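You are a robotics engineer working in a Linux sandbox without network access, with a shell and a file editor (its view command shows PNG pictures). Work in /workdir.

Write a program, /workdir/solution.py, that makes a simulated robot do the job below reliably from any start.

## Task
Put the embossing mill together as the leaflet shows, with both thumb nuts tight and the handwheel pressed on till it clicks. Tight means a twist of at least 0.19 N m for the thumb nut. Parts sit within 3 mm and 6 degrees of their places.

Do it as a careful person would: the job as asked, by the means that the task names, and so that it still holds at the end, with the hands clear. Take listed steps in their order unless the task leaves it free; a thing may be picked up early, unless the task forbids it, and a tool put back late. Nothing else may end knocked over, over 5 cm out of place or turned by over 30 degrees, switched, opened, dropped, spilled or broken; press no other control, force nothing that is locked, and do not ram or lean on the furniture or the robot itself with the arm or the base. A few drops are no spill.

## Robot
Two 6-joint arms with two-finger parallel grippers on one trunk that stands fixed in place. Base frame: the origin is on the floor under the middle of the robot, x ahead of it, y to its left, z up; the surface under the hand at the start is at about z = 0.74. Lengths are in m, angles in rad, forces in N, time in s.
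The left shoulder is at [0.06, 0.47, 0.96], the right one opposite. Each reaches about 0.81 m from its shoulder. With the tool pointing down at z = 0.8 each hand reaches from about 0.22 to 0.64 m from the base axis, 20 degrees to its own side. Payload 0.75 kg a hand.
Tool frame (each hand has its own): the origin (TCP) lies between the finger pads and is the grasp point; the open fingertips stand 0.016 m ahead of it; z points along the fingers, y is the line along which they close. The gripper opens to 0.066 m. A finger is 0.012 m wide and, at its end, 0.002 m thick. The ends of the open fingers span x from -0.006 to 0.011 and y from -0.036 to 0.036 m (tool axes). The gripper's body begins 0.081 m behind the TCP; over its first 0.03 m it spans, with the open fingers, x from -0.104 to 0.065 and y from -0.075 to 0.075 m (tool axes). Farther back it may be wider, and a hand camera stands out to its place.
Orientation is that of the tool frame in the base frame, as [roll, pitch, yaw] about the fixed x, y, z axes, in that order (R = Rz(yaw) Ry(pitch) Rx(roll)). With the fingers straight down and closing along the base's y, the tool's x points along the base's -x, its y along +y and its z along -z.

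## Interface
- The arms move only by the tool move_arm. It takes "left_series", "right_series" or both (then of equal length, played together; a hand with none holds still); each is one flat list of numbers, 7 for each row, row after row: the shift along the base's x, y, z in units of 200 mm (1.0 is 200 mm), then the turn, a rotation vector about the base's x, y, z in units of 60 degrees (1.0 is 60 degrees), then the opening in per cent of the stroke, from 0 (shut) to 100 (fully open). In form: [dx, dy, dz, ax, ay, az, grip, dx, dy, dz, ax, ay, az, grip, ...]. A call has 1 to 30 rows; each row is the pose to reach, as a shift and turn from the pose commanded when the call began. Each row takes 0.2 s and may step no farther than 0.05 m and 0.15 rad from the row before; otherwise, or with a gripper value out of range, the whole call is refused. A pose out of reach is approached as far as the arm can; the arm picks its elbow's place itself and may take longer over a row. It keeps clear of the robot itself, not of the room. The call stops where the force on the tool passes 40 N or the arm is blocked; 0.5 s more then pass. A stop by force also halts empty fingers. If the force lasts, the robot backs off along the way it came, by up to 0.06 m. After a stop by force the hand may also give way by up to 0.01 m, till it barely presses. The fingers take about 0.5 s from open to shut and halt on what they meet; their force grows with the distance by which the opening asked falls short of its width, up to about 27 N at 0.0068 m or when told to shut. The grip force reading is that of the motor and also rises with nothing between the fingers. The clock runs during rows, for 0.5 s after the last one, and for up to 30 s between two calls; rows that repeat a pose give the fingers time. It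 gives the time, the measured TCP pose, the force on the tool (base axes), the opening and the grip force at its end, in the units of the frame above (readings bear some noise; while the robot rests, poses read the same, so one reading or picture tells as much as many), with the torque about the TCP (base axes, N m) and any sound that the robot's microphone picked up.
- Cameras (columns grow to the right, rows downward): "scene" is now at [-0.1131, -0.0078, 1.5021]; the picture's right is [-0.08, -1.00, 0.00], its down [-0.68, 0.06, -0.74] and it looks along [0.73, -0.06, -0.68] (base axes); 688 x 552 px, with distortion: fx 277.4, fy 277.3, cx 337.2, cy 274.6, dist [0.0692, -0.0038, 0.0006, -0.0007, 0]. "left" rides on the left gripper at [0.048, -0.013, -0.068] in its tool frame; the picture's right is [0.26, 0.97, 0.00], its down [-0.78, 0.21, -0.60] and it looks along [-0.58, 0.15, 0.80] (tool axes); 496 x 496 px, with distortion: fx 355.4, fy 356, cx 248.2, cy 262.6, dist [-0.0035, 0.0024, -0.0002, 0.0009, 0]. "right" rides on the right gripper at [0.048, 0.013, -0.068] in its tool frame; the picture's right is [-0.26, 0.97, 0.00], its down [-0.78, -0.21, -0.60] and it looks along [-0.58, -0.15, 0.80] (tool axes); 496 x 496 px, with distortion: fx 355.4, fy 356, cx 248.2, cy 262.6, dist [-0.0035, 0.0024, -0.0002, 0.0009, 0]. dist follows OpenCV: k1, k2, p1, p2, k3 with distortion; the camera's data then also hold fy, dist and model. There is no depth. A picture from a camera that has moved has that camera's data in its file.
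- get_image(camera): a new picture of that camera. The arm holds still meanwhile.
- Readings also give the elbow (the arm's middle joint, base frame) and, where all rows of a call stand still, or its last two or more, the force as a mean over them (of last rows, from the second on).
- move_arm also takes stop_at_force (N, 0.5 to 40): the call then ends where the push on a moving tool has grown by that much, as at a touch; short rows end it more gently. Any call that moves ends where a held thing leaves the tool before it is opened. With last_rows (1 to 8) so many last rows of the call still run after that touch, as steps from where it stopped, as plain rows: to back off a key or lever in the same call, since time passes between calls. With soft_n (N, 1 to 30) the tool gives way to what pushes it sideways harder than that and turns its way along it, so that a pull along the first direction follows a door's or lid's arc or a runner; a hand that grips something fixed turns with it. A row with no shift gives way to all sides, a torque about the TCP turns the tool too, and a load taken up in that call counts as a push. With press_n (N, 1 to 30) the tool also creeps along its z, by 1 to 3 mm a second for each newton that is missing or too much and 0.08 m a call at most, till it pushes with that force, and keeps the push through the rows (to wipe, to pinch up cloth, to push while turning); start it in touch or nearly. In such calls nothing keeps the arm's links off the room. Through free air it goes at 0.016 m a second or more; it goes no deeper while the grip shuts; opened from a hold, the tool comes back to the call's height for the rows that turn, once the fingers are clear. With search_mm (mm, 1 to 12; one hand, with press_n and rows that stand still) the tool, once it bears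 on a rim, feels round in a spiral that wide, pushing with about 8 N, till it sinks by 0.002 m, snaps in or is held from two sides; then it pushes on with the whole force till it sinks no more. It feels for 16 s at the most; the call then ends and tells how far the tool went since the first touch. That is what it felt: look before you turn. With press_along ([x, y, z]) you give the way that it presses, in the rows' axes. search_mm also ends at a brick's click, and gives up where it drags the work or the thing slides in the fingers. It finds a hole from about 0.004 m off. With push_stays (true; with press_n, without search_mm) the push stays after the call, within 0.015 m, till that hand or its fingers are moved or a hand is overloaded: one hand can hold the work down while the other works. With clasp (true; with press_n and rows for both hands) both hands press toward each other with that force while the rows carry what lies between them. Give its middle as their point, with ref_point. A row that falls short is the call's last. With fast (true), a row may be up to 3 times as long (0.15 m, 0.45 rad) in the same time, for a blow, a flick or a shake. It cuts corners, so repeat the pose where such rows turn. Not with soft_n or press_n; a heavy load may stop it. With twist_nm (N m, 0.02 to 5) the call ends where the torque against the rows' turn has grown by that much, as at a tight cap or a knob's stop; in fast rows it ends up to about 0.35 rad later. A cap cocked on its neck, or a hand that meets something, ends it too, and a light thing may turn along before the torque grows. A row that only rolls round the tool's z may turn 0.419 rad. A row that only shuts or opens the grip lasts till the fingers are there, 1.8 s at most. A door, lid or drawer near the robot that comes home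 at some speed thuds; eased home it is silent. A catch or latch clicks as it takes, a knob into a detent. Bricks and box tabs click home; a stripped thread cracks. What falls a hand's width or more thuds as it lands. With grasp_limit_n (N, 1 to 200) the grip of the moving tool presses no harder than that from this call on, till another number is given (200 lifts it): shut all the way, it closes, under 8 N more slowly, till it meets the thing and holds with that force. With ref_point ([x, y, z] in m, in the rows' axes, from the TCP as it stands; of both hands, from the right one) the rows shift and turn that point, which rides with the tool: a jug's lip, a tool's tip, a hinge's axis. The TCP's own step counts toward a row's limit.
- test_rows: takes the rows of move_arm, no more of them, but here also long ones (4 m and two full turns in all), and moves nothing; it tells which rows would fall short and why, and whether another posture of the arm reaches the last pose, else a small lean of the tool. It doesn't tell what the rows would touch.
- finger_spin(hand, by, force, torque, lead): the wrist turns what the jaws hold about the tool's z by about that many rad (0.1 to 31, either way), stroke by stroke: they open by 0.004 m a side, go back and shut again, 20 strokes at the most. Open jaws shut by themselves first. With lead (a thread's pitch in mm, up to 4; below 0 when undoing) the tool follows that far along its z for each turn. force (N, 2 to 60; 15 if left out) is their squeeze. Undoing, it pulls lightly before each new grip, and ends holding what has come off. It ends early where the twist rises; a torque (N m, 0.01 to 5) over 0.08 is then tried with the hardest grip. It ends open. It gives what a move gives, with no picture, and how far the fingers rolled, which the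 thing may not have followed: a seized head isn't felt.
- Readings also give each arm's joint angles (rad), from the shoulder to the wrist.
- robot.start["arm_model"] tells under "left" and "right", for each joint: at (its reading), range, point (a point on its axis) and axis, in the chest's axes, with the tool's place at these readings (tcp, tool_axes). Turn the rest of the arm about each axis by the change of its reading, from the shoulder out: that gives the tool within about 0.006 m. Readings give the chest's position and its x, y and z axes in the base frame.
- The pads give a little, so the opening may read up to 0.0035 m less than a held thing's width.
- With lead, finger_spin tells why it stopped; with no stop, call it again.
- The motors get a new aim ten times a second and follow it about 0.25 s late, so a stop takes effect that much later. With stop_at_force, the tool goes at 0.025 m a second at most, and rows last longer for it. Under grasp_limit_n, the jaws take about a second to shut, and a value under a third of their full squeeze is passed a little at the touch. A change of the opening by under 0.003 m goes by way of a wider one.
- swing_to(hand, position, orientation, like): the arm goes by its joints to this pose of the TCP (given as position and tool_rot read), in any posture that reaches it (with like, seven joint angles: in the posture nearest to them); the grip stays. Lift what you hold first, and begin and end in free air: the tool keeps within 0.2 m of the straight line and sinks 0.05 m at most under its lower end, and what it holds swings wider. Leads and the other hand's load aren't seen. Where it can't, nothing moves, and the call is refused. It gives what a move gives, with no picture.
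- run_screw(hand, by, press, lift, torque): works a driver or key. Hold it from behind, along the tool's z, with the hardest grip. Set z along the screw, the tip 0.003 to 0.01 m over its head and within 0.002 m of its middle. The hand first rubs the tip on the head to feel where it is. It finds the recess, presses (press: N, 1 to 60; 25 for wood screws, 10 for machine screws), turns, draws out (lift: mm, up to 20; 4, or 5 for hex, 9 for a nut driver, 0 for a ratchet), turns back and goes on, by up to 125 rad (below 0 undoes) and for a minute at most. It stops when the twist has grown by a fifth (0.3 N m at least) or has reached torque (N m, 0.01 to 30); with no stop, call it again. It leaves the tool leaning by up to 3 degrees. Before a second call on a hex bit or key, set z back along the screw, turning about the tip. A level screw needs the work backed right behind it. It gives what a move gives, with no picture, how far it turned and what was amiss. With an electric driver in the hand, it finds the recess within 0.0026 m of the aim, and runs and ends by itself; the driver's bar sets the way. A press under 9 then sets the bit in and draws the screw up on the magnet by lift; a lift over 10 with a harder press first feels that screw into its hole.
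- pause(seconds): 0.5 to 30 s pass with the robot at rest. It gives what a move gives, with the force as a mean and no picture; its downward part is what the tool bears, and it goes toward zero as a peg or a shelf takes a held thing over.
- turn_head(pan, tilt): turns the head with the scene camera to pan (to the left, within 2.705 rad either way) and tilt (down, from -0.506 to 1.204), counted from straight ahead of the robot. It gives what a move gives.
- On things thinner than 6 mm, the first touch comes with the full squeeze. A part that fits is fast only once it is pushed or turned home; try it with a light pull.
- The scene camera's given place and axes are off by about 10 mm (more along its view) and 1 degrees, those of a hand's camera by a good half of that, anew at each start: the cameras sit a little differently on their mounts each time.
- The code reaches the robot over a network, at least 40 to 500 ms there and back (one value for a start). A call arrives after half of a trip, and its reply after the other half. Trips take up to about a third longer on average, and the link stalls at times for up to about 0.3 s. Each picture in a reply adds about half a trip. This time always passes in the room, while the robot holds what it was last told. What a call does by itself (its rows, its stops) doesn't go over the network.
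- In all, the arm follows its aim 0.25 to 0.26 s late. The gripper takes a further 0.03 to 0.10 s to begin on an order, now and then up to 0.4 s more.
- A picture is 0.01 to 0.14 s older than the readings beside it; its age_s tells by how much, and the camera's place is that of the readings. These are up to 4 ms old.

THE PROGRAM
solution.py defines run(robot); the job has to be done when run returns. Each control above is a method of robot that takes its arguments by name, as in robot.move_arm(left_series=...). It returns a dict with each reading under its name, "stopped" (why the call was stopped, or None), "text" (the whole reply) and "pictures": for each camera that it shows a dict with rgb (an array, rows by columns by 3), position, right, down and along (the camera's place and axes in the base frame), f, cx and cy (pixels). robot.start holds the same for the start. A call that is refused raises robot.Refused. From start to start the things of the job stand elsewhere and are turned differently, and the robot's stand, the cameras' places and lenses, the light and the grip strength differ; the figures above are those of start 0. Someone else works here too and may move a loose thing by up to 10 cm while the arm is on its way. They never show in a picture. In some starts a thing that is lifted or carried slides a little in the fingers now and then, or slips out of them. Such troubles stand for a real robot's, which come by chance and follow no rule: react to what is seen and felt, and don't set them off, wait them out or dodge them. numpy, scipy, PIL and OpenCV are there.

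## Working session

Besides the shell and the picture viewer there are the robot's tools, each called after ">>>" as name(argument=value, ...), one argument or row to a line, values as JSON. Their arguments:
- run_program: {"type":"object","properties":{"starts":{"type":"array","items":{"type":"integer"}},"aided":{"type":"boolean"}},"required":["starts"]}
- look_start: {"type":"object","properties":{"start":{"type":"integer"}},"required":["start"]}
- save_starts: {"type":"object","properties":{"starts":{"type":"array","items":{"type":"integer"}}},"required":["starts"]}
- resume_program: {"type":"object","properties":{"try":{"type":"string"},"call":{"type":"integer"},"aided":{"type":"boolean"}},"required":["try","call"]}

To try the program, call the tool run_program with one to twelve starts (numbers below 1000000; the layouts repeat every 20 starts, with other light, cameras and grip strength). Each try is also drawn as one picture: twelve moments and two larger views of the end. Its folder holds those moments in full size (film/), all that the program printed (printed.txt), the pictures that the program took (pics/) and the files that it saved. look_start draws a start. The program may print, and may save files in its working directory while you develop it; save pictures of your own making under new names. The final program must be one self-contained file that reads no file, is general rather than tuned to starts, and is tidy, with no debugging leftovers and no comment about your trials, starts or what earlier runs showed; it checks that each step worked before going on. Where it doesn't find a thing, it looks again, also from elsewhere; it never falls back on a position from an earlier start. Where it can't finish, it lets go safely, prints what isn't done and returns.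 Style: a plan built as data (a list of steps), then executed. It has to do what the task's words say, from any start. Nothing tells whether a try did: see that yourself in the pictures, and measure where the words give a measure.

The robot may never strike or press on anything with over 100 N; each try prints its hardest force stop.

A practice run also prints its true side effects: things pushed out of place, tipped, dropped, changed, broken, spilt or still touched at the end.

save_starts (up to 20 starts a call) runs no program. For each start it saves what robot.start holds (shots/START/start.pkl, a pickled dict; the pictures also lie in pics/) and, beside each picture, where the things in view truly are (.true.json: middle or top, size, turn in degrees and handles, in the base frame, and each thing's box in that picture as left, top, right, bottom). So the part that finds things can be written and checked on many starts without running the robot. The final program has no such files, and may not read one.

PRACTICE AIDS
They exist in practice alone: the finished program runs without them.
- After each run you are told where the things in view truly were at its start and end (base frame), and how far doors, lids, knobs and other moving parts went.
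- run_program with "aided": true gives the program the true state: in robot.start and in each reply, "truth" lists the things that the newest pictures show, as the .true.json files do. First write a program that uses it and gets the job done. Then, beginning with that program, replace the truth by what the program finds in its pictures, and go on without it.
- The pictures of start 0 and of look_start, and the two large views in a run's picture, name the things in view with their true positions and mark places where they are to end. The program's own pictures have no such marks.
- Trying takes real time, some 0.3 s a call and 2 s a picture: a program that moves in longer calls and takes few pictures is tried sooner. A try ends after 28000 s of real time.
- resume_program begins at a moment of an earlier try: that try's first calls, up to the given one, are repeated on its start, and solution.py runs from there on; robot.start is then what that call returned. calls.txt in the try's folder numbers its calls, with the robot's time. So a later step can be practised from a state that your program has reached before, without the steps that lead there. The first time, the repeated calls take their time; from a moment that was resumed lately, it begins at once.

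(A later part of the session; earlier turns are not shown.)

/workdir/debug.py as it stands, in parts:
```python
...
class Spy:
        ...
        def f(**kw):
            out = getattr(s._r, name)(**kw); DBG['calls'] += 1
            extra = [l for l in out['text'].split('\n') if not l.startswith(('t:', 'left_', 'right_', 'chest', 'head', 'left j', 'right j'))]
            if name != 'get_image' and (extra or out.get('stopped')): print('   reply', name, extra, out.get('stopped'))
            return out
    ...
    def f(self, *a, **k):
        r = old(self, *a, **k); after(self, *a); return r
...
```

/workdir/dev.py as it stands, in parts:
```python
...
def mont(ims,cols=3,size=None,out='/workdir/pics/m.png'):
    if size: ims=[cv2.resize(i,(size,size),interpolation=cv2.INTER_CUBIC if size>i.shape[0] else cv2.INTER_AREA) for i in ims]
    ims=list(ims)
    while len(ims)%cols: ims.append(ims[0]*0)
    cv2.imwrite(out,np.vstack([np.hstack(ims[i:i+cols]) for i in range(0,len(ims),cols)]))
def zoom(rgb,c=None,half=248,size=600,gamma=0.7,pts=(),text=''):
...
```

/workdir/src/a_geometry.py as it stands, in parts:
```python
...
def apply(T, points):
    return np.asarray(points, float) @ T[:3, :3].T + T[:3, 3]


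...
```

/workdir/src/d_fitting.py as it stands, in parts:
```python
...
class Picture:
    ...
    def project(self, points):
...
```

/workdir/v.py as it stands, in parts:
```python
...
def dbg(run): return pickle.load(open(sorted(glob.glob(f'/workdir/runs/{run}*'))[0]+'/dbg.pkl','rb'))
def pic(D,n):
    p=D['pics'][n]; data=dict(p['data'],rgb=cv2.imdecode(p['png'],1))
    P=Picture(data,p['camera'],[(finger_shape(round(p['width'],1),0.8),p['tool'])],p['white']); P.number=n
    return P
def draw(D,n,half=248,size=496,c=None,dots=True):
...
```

>>> resume_program(
  try="012_start0",
  call=62,
)

```text
start 0: the program ran to its end; ended at 335 s after 91 calls; force stops 0; side effects: em lower is still touched; picture: runs/013_start0/film.png
truly, at the start (base frame, m): mill frame middle [0.528, -0.072, 0.797], turned -82.0 degrees; rubber roller middle [0.676, 0.172, 0.764], turned -180.0 degrees; brass roller middle [0.606, 0.161, 0.764], turned -180.0 degrees; bronze bearing middle [0.495, -0.225, 0.762], turned -90.0 degrees; pressure block middle [0.495, -0.34, 0.76], turned -90.0 degrees; clamp bar middle [0.58, -0.23, 0.758], turned -90.0 degrees; feed table middle [0.509, 0.226, 0.758], turned -90.0 degrees; bronze bearing middle [0.495, -0.282, 0.762], turned -90.0 degrees; pressure block middle [0.495, -0.397, 0.76], turned -90.0 degrees; clamp bar middle [0.58, -0.285, 0.758], turned -90.0 degrees; feed table middle [0.509, 0.116, 0.758], turned -90.0 degrees; thumb nut middle [0.665, -0.232, 0.755], turned 90.0 degrees; thumb nut middle [0.665, -0.294, 0.755], turned 90.0 degrees; handwheel middle [0.619, -0.381, 0.774], turned 0.0 degrees; bearing board middle [0.58, -0.31, 0.749], turned -90.0 degrees; roller board middle [0.584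, 0.171, 0.747], turned -90.0 degrees
truly, at the end (base frame, m): mill frame middle [0.322, -0.023, 0.797], turned -54.0 degrees; rubber roller middle [0.322, -0.024, 0.783], turned -138.0 degrees; brass roller middle [0.606, 0.162, 0.764], turned -180.0 degrees; bronze bearing middle [0.495, -0.225, 0.762], turned -90.0 degrees; pressure block middle [0.495, -0.34, 0.76], turned -90.0 degrees; clamp bar middle [0.58, -0.23, 0.758], turned -90.0 degrees; feed table middle [0.508, 0.226, 0.758], turned -90.0 degrees; bronze bearing middle [0.495, -0.282, 0.762], turned -90.0 degrees; pressure block middle [0.495, -0.397, 0.76], turned -90.0 degrees; clamp bar middle [0.58, -0.285, 0.758], turned -90.0 degrees; feed table middle [0.508, 0.116, 0.758], turned -90.0 degrees; thumb nut middle [0.665, -0.232, 0.755], turned 90.0 degrees; thumb nut middle [0.665, -0.294, 0.755], turned 90.0 degrees; handwheel middle [0.619, -0.381, 0.774], turned 0.0 degrees; roller board middle [0.583, 0.172, 0.747], turned -90.0 degrees; bearing board middle [0.58, -0.31, 0.749], turned -90.0 degrees
5 1.   0.11]
    fit rubber roller 0.70 n132 d[-0.38  0.46 -0.33 -0.39 -0.29  0.11] sd[0.07 0.09 0.22 0.76 1.   0.11]
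   => along 13.45 aside 0.40 off [-0.14 -0.09 13.45 -0.21 -0.47  0.3 ]
      mv contact l c147 err [ 0.13 -1.15  2.74 -0.3  -0.33 -0.13] F [-4.5, 9.1, 3.0] w 31.0
      mv contact l c148 err [ 0.12 -1.17  6.35 -0.28 -0.24  0.26] F [-6.1, 12.4, 9.3] w 31.0
  P17 left call 149 tool [314.46 -24.13 792.19] w 31.0
    fit mill frame 0.50 n321 d[ 0.04 -0.66  0.44 -0.15 -0.17  0.06] sd[0.15 0.21 0.28 0.22 0.19 0.14]
    fit rubber roller 0.60 n129 d[ 0.3  -0.41 -0.04 -0.95 -0.68 -0.51] sd[0.08 0.08 0.29 0.83 1.03 0.2 ]
    fit rubber roller 0.70 n127 d[ 0.36 -0.45  0.29 -1.81 -1.27 -0.34] sd[0.07 0.08 0.24 0.75 1.   0.15]
   => along 3.62 aside 1.87 off [ 1.31 -0.1   3.62  0.14 -2.63 -0.14]
      mv contact l c150 err [ 0.65 -1.07 10.33 -0.49 -0.59  0.33] F [-7.4, 14.9, 13.2] w 31.0
  P18 left call 151 tool [314.75 -24.48 792.16] w 31.0
    fit mill frame 0.51 n319 d[ 0.29 -0.2   0.53 -0.19 -0.18  0.02] sd[0.14 0.21 0.28 0.22 0.18 0.12]
    fit rubber roller 0.68 n124 d[-0.03  0.04 -0.05 -1.11 -0.8  -0.27] sd[0.07 0.08 0.23 0.76 1.   0.16]
    fit rubber roller 0.71 n123 d[-0.01 -0.    0.03 -1.47 -1.04 -0.23] sd[0.07 0.08 0.24 0.75 1.   0.15]
   => along 3.26 aside 1.70 off [ 1.24 -0.1   3.26  0.22 -2.08  0.04]
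      mv contact l c152 err [ 0.75 -1.   14.85 -0.21 -0.41  0.23] F [-10.2, 19.6, 20.0] w 31.0
  P19 left call 153 tool [315.17 -24.74 791.92] w 31.0
    fit mill frame 0.50 n319 d[ 0.54 -0.1   0.3  -0.09 -0.23 -0.03] sd[0.15 0.2  0.29 0.22 0.19 0.14]
    fit rubber roller 0.66 n123 d[-0.03  0.02  0.05 -1.23 -0.88 -0.31] sd[0.08 0.08 0.24 0.76 1.01 0.17]
    fit rubber roller 0.69 n123 d[ 0.   -0.03  0.2  -1.61 -1.13 -0.28] sd[0.07 0.08 0.24 0.74 1.   0.15]
   => along 3.17 aside 1.57 off [ 1.14 -0.19  3.17  0.12 -1.96 -0.04]
Traceback (most recent call last):
  File "solution.py", line 1686, in run
    _run(Spy(robot))
    ~~~~^^^^^^^^^^^^
  File "solution.py", line 1608, in run
    step.action(bench, step)
    ~~~~~~~~~~~^^^^^^^^^^^^^
  File "solution.py", line 1682, in action
    old(b, step)
    ~~~^^^^^^^^^
  File "solution.py", line 1496, in put_in
    insertion.home()
    ~~~~~~~~~~~~~~^^
  File "solution.py", line 1472, in home
    raise Trouble(f'the {self.kind.name} sticks {self.along:.1f} mm short of its seat')
<run_path>.Trouble: the rubber roller sticks 3.2 mm short of its seat

END 153 calls, 20 pictures, 193 s real, 20 s cpu
```

```bash
cd /workdir && grep -v "^    fit mill" runs/013_start0/printed.txt | cut -c1-170 | head -120; python3 v.py 013 12 14 16 17 19 19n
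```

```text
=== step 1 slide the frame within reach of both hands: call 62, 55 s real, 1 s cpu
      mv r c64 err [ 1.65  3.32  0.07  0.7  -1.    0.13] F [0.9, 2.4, 2.6] w 66.3
  P0 right call 65 tool [479.13 -67.44 873.07] w 66.3
      mv r c66 err [ 1.53  0.08  2.3  -0.02 -0.08 -0.19] F [1.7, 1.6, 1.1] w 66.3
  P1 right call 68 tool [477.39 -71.78 819.1 ] w 45.0
      mv r c69 err [ 0.41 -0.17  1.11 -0.19  0.3  -0.16] F [2.1, 1.4, 1.1] w 45.0
      mv r c71 err [ 0.13 -1.51 -1.66 -0.19  0.11  0.08] F [3.3, 2.9, -1.2] w 25.1
      mv r c72 err [-0.46 -0.22 -1.12  0.06  0.05 -0.43] F [7.9, 7.2, -1.7] w 25.1
      mv r c73 err [ 0.99  1.52  5.96  0.43 -0.34  0.2 ] F [-0.9, -1.0, 1.7] w 25.1
   shut 16.1 27.2
      mv contact r c75 err [ 25.89 -15.72   1.54   0.13  -1.37  -2.31] F [13.5, 5.2, -2.9] w 16.2
      mv contact r c76 err [ 30.44 -15.05   3.36  -0.09  -1.36  -3.43] F [9.7, -0.6, -1.2] w 16.0
      mv contact r c77 err [29.18 -9.74  4.16  0.44 -1.18 -3.12] F [11.7, 1.2, -0.5] w 16.0
      mv contact r c78 err [28.18 -6.    4.68  0.7  -1.25 -2.85] F [11.8, 4.4, -1.7] w 15.9
      mv r c81 err [-0.43  0.65  1.61 -0.15 -0.11  0.05] F [0.8, -0.1, -3.5] w 24.7
      mv r c84 err [-0.46  2.19  3.63  0.64 -0.04  0.26] F [3.1, 3.9, 1.9] w 66.3
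  P2 right call 85 tool [ 250.11 -151.67 1028.64] w 66.3
   offsets [  4.2    8.07   5.11 -50.62   6.92  14.67] [  5.57  10.49  -7.55 -25.42  -7.54 -16.42] [327.63 -73.22 -76.1 ]
      mv r c87 err [ 0.12 -3.87 -5.75 -0.74  0.45  0.08] F [0.0, 1.1, 0.6] w 66.3
  P3 right call 88 tool [368.93 -47.68 867.25] w 66.3
      mv r c89 err [-0.66  0.88  0.64  0.03 -0.07 -0.2 ] F [1.2, 1.4, 1.9] w 66.3
  P4 right call 91 tool [369.57 -45.36 822.66] w 45.3
      mv r c92 err [ 0.21  0.58  1.15  0.27 -0.1   0.44] F [1.4, 0.6, 1.4] w 45.3
      mv r c94 err [-0.01 -0.57  0.83 -0.04 -0.17 -0.2 ] F [0.6, -1.0, 2.6] w 25.4
   shut 16.400000000000002 27.2
      mv contact r c96 err [  5.75 -13.53  -0.66  -1.19   0.98  -1.21] F [-9.7, -19.0, 9.0] w 16.3
      mv contact r c97 err [ 18.11 -20.24  -1.37  -1.55   0.24  -1.54] F [-7.2, -19.0, 9.0] w 16.4
      mv contact r c98 err [ 30.54 -25.59  -1.28  -1.49  -0.04  -2.98] F [-2.0, -17.0, 5.1] w 16.3
      mv contact r c99 err [ 36.59 -24.59  -1.21  -1.1   -0.44  -3.37] F [0.8, -15.2, 2.3] w 16.3
      mv contact r c100 err [ 30.77 -16.55  -0.92  -0.19  -0.38  -2.97] F [9.4, 4.8, -6.7] w 16.3
      mv contact r c101 err [17.41 -7.41 -0.88  0.57 -0.39 -1.68] F [12.0, 12.8, -4.0] w 16.3
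      mv r c104 err [-1.28 -1.63 -6.49 -0.44  0.5   0.01] F [1.1, 0.5, -2.8] w 25.8
      mv r c107 err [-1.51  0.34  6.81  0.65 -0.28 -0.06] F [3.1, 6.1, 3.0] w 66.0
  P5 right call 108 tool [ 242.95  -98.71 1031.82] w 66.0
   offsets [  3.96   9.35   2.81 -50.22   7.89  13.82] [  6.08  10.46  -7.49 -25.42  -7.57 -16.41] [324.26 -23.43 -54.76]
      mv r c109 err [-1.7  -2.67 -2.78 -0.27 -0.08  0.14] F [2.7, 5.9, 0.1] w 66.0
  P6 right call 110 tool [ 252.1  -114.38  959.73] w 66.0
   offsets [  4.02   9.4    3.04 -49.75   7.32  14.44] [  6.3   10.04  -6.74 -25.73  -7.9  -15.62] [323.57 -24.01 -54.71]
      mv r c111 err [ 0.77 -0.74 -4.62 -0.42  0.96 -0.25] F [-4.4, -5.1, -2.0] w 66.0
  P7 right call 112 tool [ 349.85 -101.92  974.66] w 66.0
   offsets [  4.67   4.59   9.61 -49.66   6.12  17.99] [  4.58   9.64  -6.02 -26.11  -8.23 -14.65] [323.17 -26.03 -54.9 ]
      mv r c114 err [ 1.24 -0.91  6.01  0.35 -1.32  0.29] F [3.9, 1.5, -0.1] w 66.0
      mv l c115 err [ -3.43   0.76 -13.31   1.05   0.55   0.17] F [-1.6, 3.7, -0.1] w 66.0
  P8 left call 116 tool [245.06  36.35 953.81] w 66.0
   offsets [  9.24   5.38   8.42 -49.63   6.48  17.79] [  2.95  -4.67  21.94 -22.06 -23.03 -21.77] [321.2  -24.54 -54.61]
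      mv l c117 err [ 2.35 -0.62  5.04 -0.25 -0.04  0.01] F [-2.4, 8.1, -1.4] w 66.0
  P9 left call 118 tool [260.6  -44.11 985.71] w 66.0
   offsets [  9.07   3.99  10.5  -49.65   5.87  17.6 ] [  2.26  -3.08  19.56 -21.93 -20.57 -21.34] [321.07 -25.01 -54.58]
=== step 2 rubber roller: call 118, 142 s real, 11 s cpu
 pick rubber roller at [677.1  169.48 761.79] by left cost 8.7 grip [-5.43  0.   11.23] leans [32, 14]
      mv l c121 err [-0.65 -0.98 -0.91 -0.49 -0.05  0.31] F [1.3, -0.4, 2.1] w 66.0
  P10 left call 122 tool [641.34 184.58 821.75] w 66.0
    fit rubber roller 0.71 n172 d[-3.6  -2.25 -2.08  0.   -0.   -0.08] sd[0.24 0.37 0.56 0.55 0.7  0.27]
      mv l c123 err [-0.49 -0.86 -0.64  0.31 -0.18 -0.38] F [-6.9, 4.4, 2.6] w 66.0
  P11 left call 124 tool [655.62 176.11 789.25] w 66.0
    fit rubber roller 0.69 n163 d[-0.22 -1.51  0.06  0.21 -0.    0.13] sd[0.15 0.15 0.36 0.51 0.7  0.24]
      mv l c126 err [-1.23 -1.64  0.28  0.04  0.22  0.22] F [-7.0, 4.2, 1.6] w 40.0
      mv l c127 err [ 0.41  0.18  0.76 -0.05 -0.01 -0.29] F [-3.1, 1.0, 1.6] w 40.0
      mv l c128 err [ 0.43 -0.63  1.33 -0.16  0.05  0.18] F [-8.7, 4.9, 1.2] w 40.0
      mv l c129 err [ 0.56  0.01  0.09  0.02 -0.35 -0.2 ] F [2.5, -1.4, 2.9] w 40.0
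   shut 31.0 27.2
      mv l c131 err [-2.11  1.96 -9.28  0.19  0.87  0.13] F [9.9, -5.0, -5.9] w 31.0
      mv l c132 err [-1.07  2.77  1.04  0.52  0.13  0.24] F [9.7, -5.9, -3.0] w 31.0
  P12 left call 133 tool [664.93 175.97 912.2 ] w 31.0
    fit rubber roller 0.73 n134 d[-0.16  0.06  0.31  0.55 -0.    0.29] sd[0.08 0.08 0.21 0.36 1.2  0.15]
    fit rubber roller 0.73 n134 d[-0.17  0.07  0.37  0.65 -0.    0.3 ] sd[0.08 0.08 0.22 0.38 1.2  0.16]
      mv l c136 err [ 1.41 -4.1   7.61 -1.29 -0.33 -0.26] F [0.3, -1.3, 0.1] w 31.0
  P13 left call 137 tool [317.76 -25.64 874.96] w 31.0
    fit rubber roller 0.73 n134 d[-0.02 -0.02  0.13 -0.04 -0.03  0.  ] sd[0.07 0.08 0.21 0.74 1.   0.12]
    fit rubber roller 0.73 n134 d[-0.02 -0.01  0.16 -0.07 -0.05  0.  ] sd[0.07 0.08 0.22 0.75 1.   0.12]
   => along 86.21 aside 4.50 off [ 4.31 -0.07 86.21 -0.65 -0.88 -0.05]
      mv l c138 err [ 0.99  0.83 -1.1  -0.06 -0.11  0.34] F [0.0, -0.3, 0.3] w 31.0
      mv l c139 err [-0.8   0.22  1.7   0.36  0.19  0.07] F [-1.5, 6.6, -2.3] w 31.0
  P14 left call 140 tool [314.67 -22.15 854.88] w 31.0
    fit rubber roller 0.73 n134 d[-0.    0.02  0.06 -0.03 -0.02 -0.01] sd[0.07 0.07 0.2  0.75 1.   0.11]
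    fit rubber roller 0.73 n134 d[-0.    0.02  0.07 -0.04 -0.02 -0.01] sd[0.07 0.07 0.22 0.75 1.   0.11]
   => along 66.14 aside 0.42 off [-0.23  0.19 66.14  0.09  0.12  0.18]
      mv contact l c141 err [-0.59 -0.78 -1.17 -0.35 -0.08 -0.25] F [0.3, 0.0, -0.2] w 31.0
      mv l c142 err [-1.07 -0.44 -1.56 -0.45 -0.08  0.04] F [0.9, -1.2, -0.5] w 31.0
      mv l c143 err [ 0.03  0.43 -0.05  0.33  0.   -0.32] F [-1.2, 2.6, -0.2] w 31.0
  P15 left call 144 tool [314.95 -22.05 802.06] w 31.0
    fit rubber roller 0.68 n133 d[-0.01  0.02  0.02  0.01  0.01 -0.03] sd[0.07 0.08 0.21 0.74 1.   0.12]
    fit rubber roller 0.70 n132 d[-0.38  0.48 -0.3  -0.39 -0.29  0.07] sd[0.07 0.09 0.23 0.76 1.01 0.12]
   => along 13.71 aside 1.48 off [ 0.15  1.18 13.71  0.24  0.03 -0.32]
      mv l c145 err [ 0.17 -0.2   0.33 -0.11  0.13  0.2 ] F [-2.1, 6.0, -1.6] w 31.0
  P16 left call 146 tool [314.08 -22.79 802.26] w 31.0
    fit rubber roller 0.70 n132 d[-0.36  0.44 -0.3  -0.36 -0.27  0.1 ] sd[0.08 0.09 0.21 0.75 1.   0.11]
    fit rubber roller 0.70 n132 d[-0.38  0.46 -0.33 -0.39 -0.29  0.11] sd[0.07 0.09 0.22 0.76 1.   0.11]
   => along 13.45 aside 0.40 off [-0.14 -0.09 13.45 -0.21 -0.47  0.3 ]
      mv contact l c147 err [ 0.13 -1.15  2.74 -0.3  -0.33 -0.13] F [-4.5, 9.1, 3.0] w 31.0
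      mv contact l c148 err [ 0.12 -1.17  6.35 -0.28 -0.24  0.26] F [-6.1, 12.4, 9.3] w 31.0
  P17 left call 149 tool [314.46 -24.13 792.19] w 31.0
    fit rubber roller 0.60 n129 d[ 0.3  -0.41 -0.04 -0.95 -0.68 -0.51] sd[0.08 0.08 0.29 0.83 1.03 0.2 ]
    fit rubber roller 0.70 n127 d[ 0.36 -0.45  0.29 -1.81 -1.27 -0.34] sd[0.07 0.08 0.24 0.75 1.   0.15]
   => along 3.62 aside 1.87 off [ 1.31 -0.1   3.62  0.14 -2.63 -0.14]
      mv contact l c150 err [ 0.65 -1.07 10.33 -0.49 -0.59  0.33] F [-7.4, 14.9, 13.2] w 31.0
  P18 left call 151 tool [314.75 -24.48 792.16] w 31.0
    fit rubber roller 0.68 n124 d[-0.03  0.04 -0.05 -1.11 -0.8  -0.27] sd[0.07 0.08 0.23 0.76 1.   0.16]
    fit rubber roller 0.71 n123 d[-0.01 -0.    0.03 -1.47 -1.04 -0.23] sd[0.07 0.08 0.24 0.75 1.   0.15]
   => along 3.26 aside 1.70 off [ 1.24 -0.1   3.26  0.22 -2.08  0.04]
      mv contact l c152 err [ 0.75 -1.   14.85 -0.21 -0.41  0.23] F [-10.2, 19.6, 20.0] w 31.0
  P19 left call 153 tool [315.17 -24.74 791.92] w 31.0
    fit rubber roller 0.66 n123 d[-0.03  0.02  0.05 -1.23 -0.88 -0.31] sd[0.08 0.08 0.24 0.76 1.01 0.17]
    fit rubber roller 0.69 n123 d[ 0.   -0.03  0.2  -1.61 -1.13 -0.28] sd[0.07 0.08 0.24 0.74 1.   0.15]
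   => along 3.17 aside 1.57 off [ 1.14 -0.19  3.17  0.12 -1.96 -0.04]
Traceback (most recent call last):
  File "solution.py", line 1686, in run
    _run(Spy(robot))
    ~~~~^^^^^^^^^^^^
  File "solution.py", line 1608, in run
    step.action(bench, step)
    ~~~~~~~~~~~^^^^^^^^^^^^^
  File "solution.py", line 1682, in action
    old(b, step)
    ~~~^^^^^^^^^
  File "solution.py", line 1496, in put_in
    insertion.home()
    ~~~~~~~~~~~~~~^^
  File "solution.py", line 1472, in home
    raise Trouble(f'the {self.kind.name} sticks {self.along:.1f} mm short of its seat')
```

View /workdir/pics/m.png

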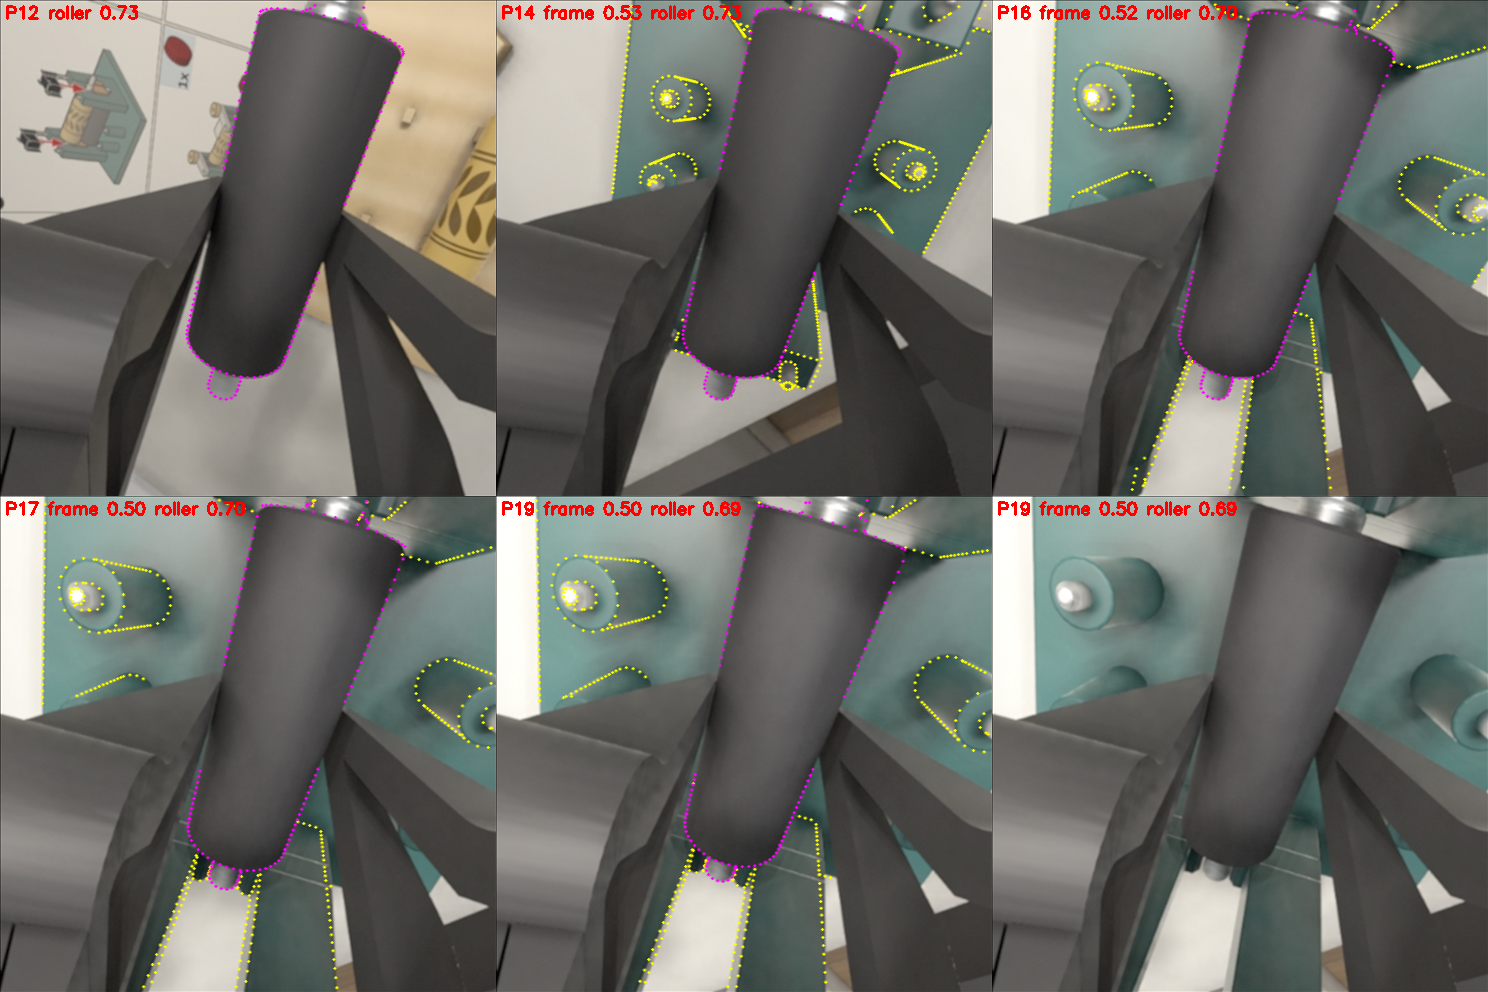

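```bash
cd /workdir && ls runs/013_start0/film; python3 - <<'EOF'
from v import *
D=dbg('013')
ims=[]
for n in (16,17,19):
    P=pic(D,n); ims.append(zoom(P.rgb,(225,370),50,500,0.5))
for n in (16,17,19):
    P=pic(D,n); ims.append(zoom(P.rgb,(350,50),70,500,0.5))
mont(ims,3)
EOF
```

```text
00_0s.png
01_18s.png
02_39s.png
03_64s.png
04_94s.png
05_120s.png
06_146s.png
07_177s.png
08_210s.png
09_250s.png
10_296s.png
11_335s.png
```

View /workdir/pics/m.png

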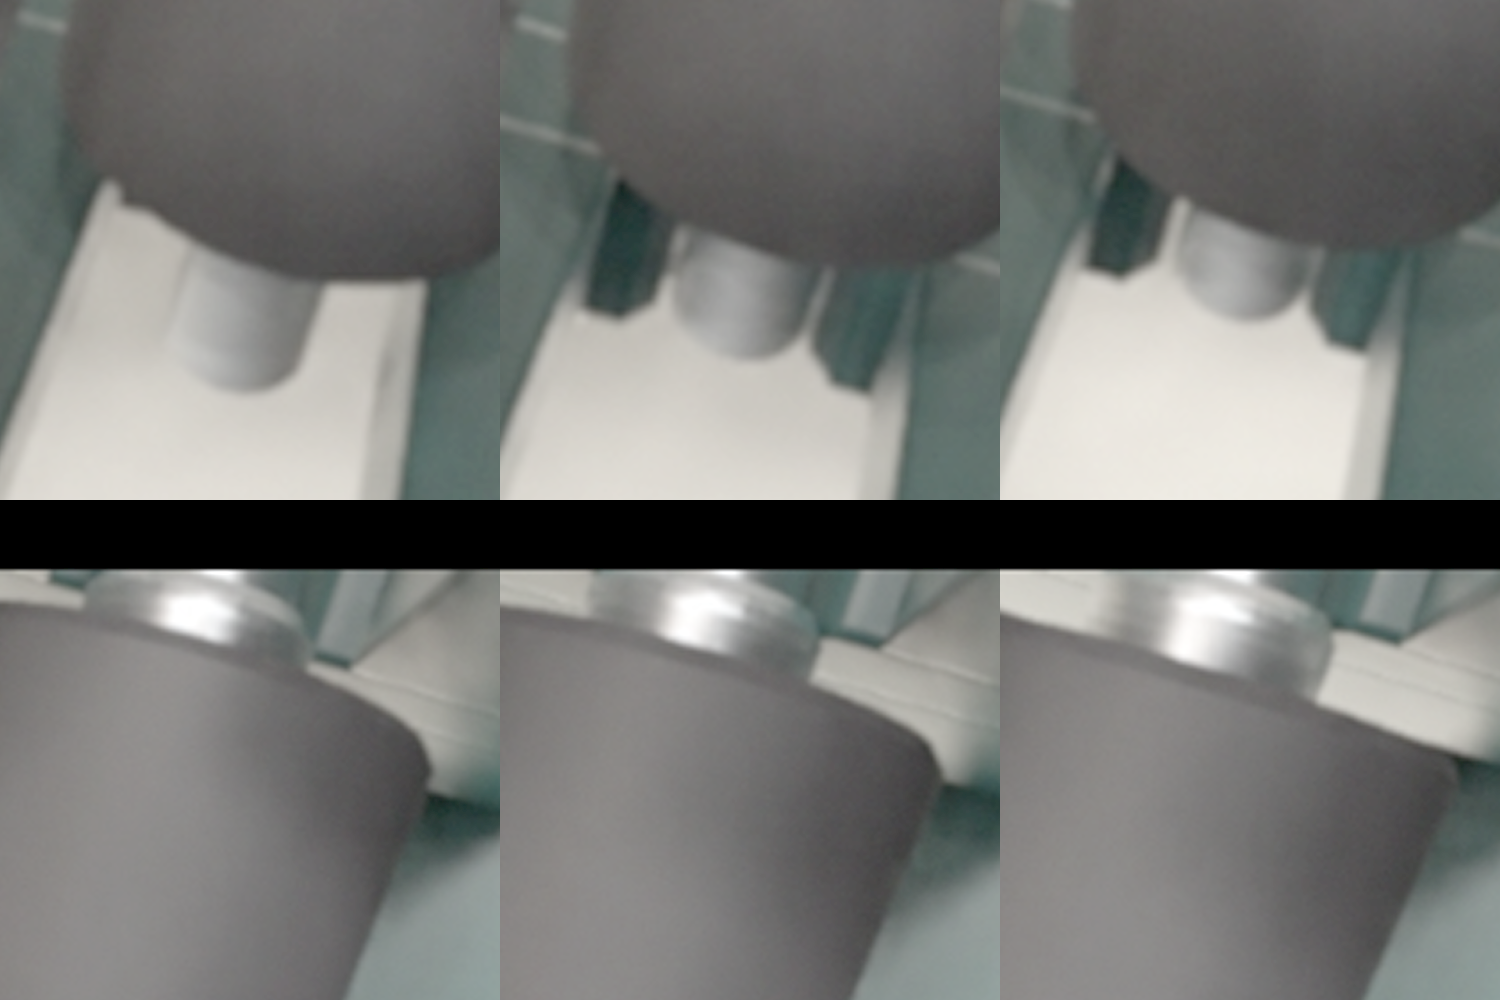

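View /workdir/runs/013_start0/film.png

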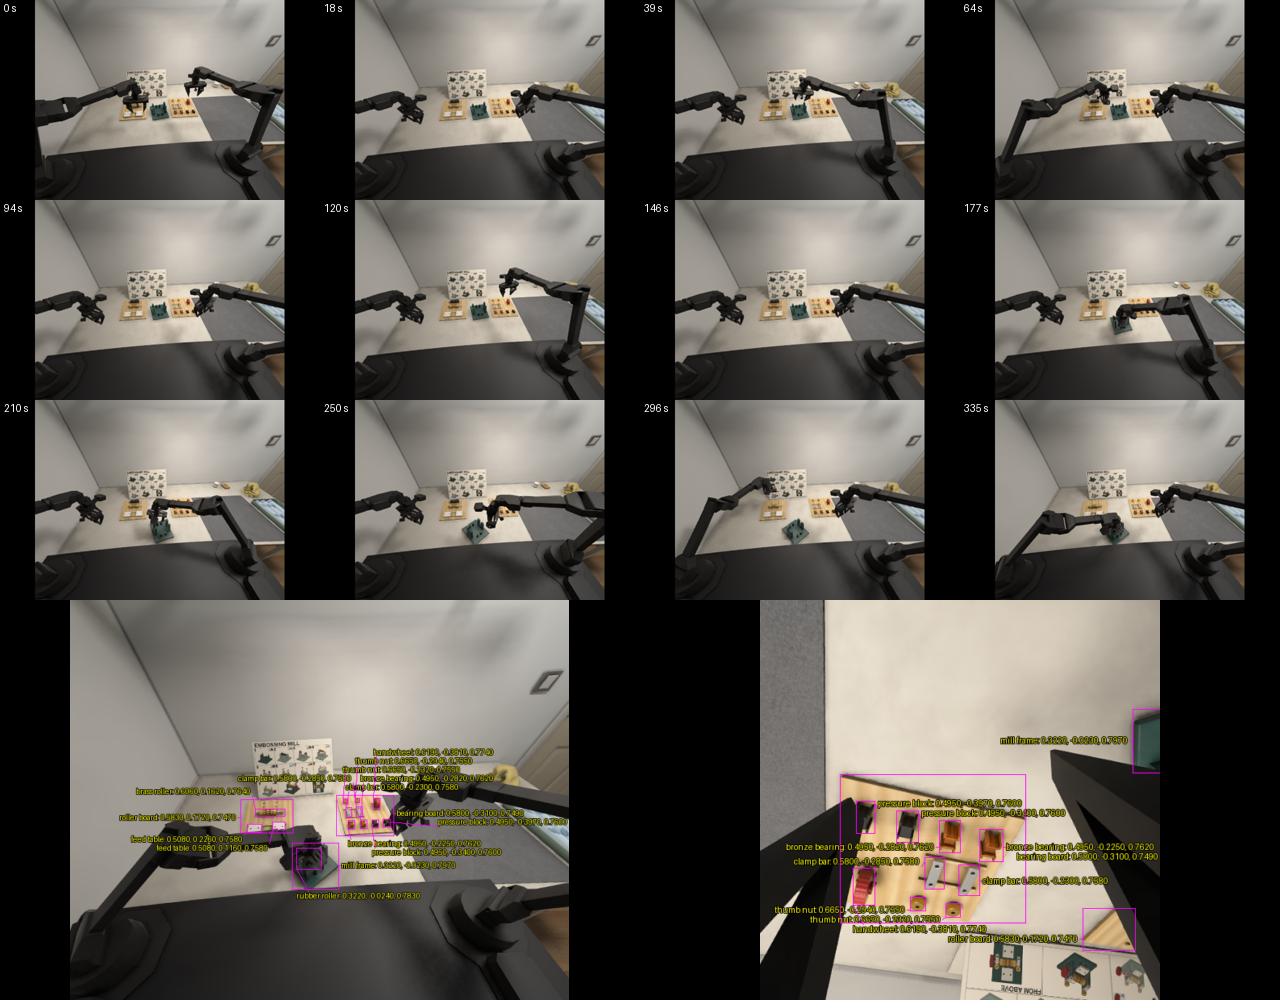

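```bash
cd /workdir && python3 - <<'EOF'
from v import *
D=dbg('013')
ims=[]
for n in (10,11,13):
    P=pic(D,n); T=[f for f in D['fits'] if f['pic']==n and 'roller' in f['name']][-1]['pose']
    for sx in (-1,1):
        c=P.project(apply(T,(sx*50,0,0)))
        ims.append(draw(D,n,55,480,c))
mont(ims[0::2]+ims[1::2],3)
EOF
```

```text
(no output)
```

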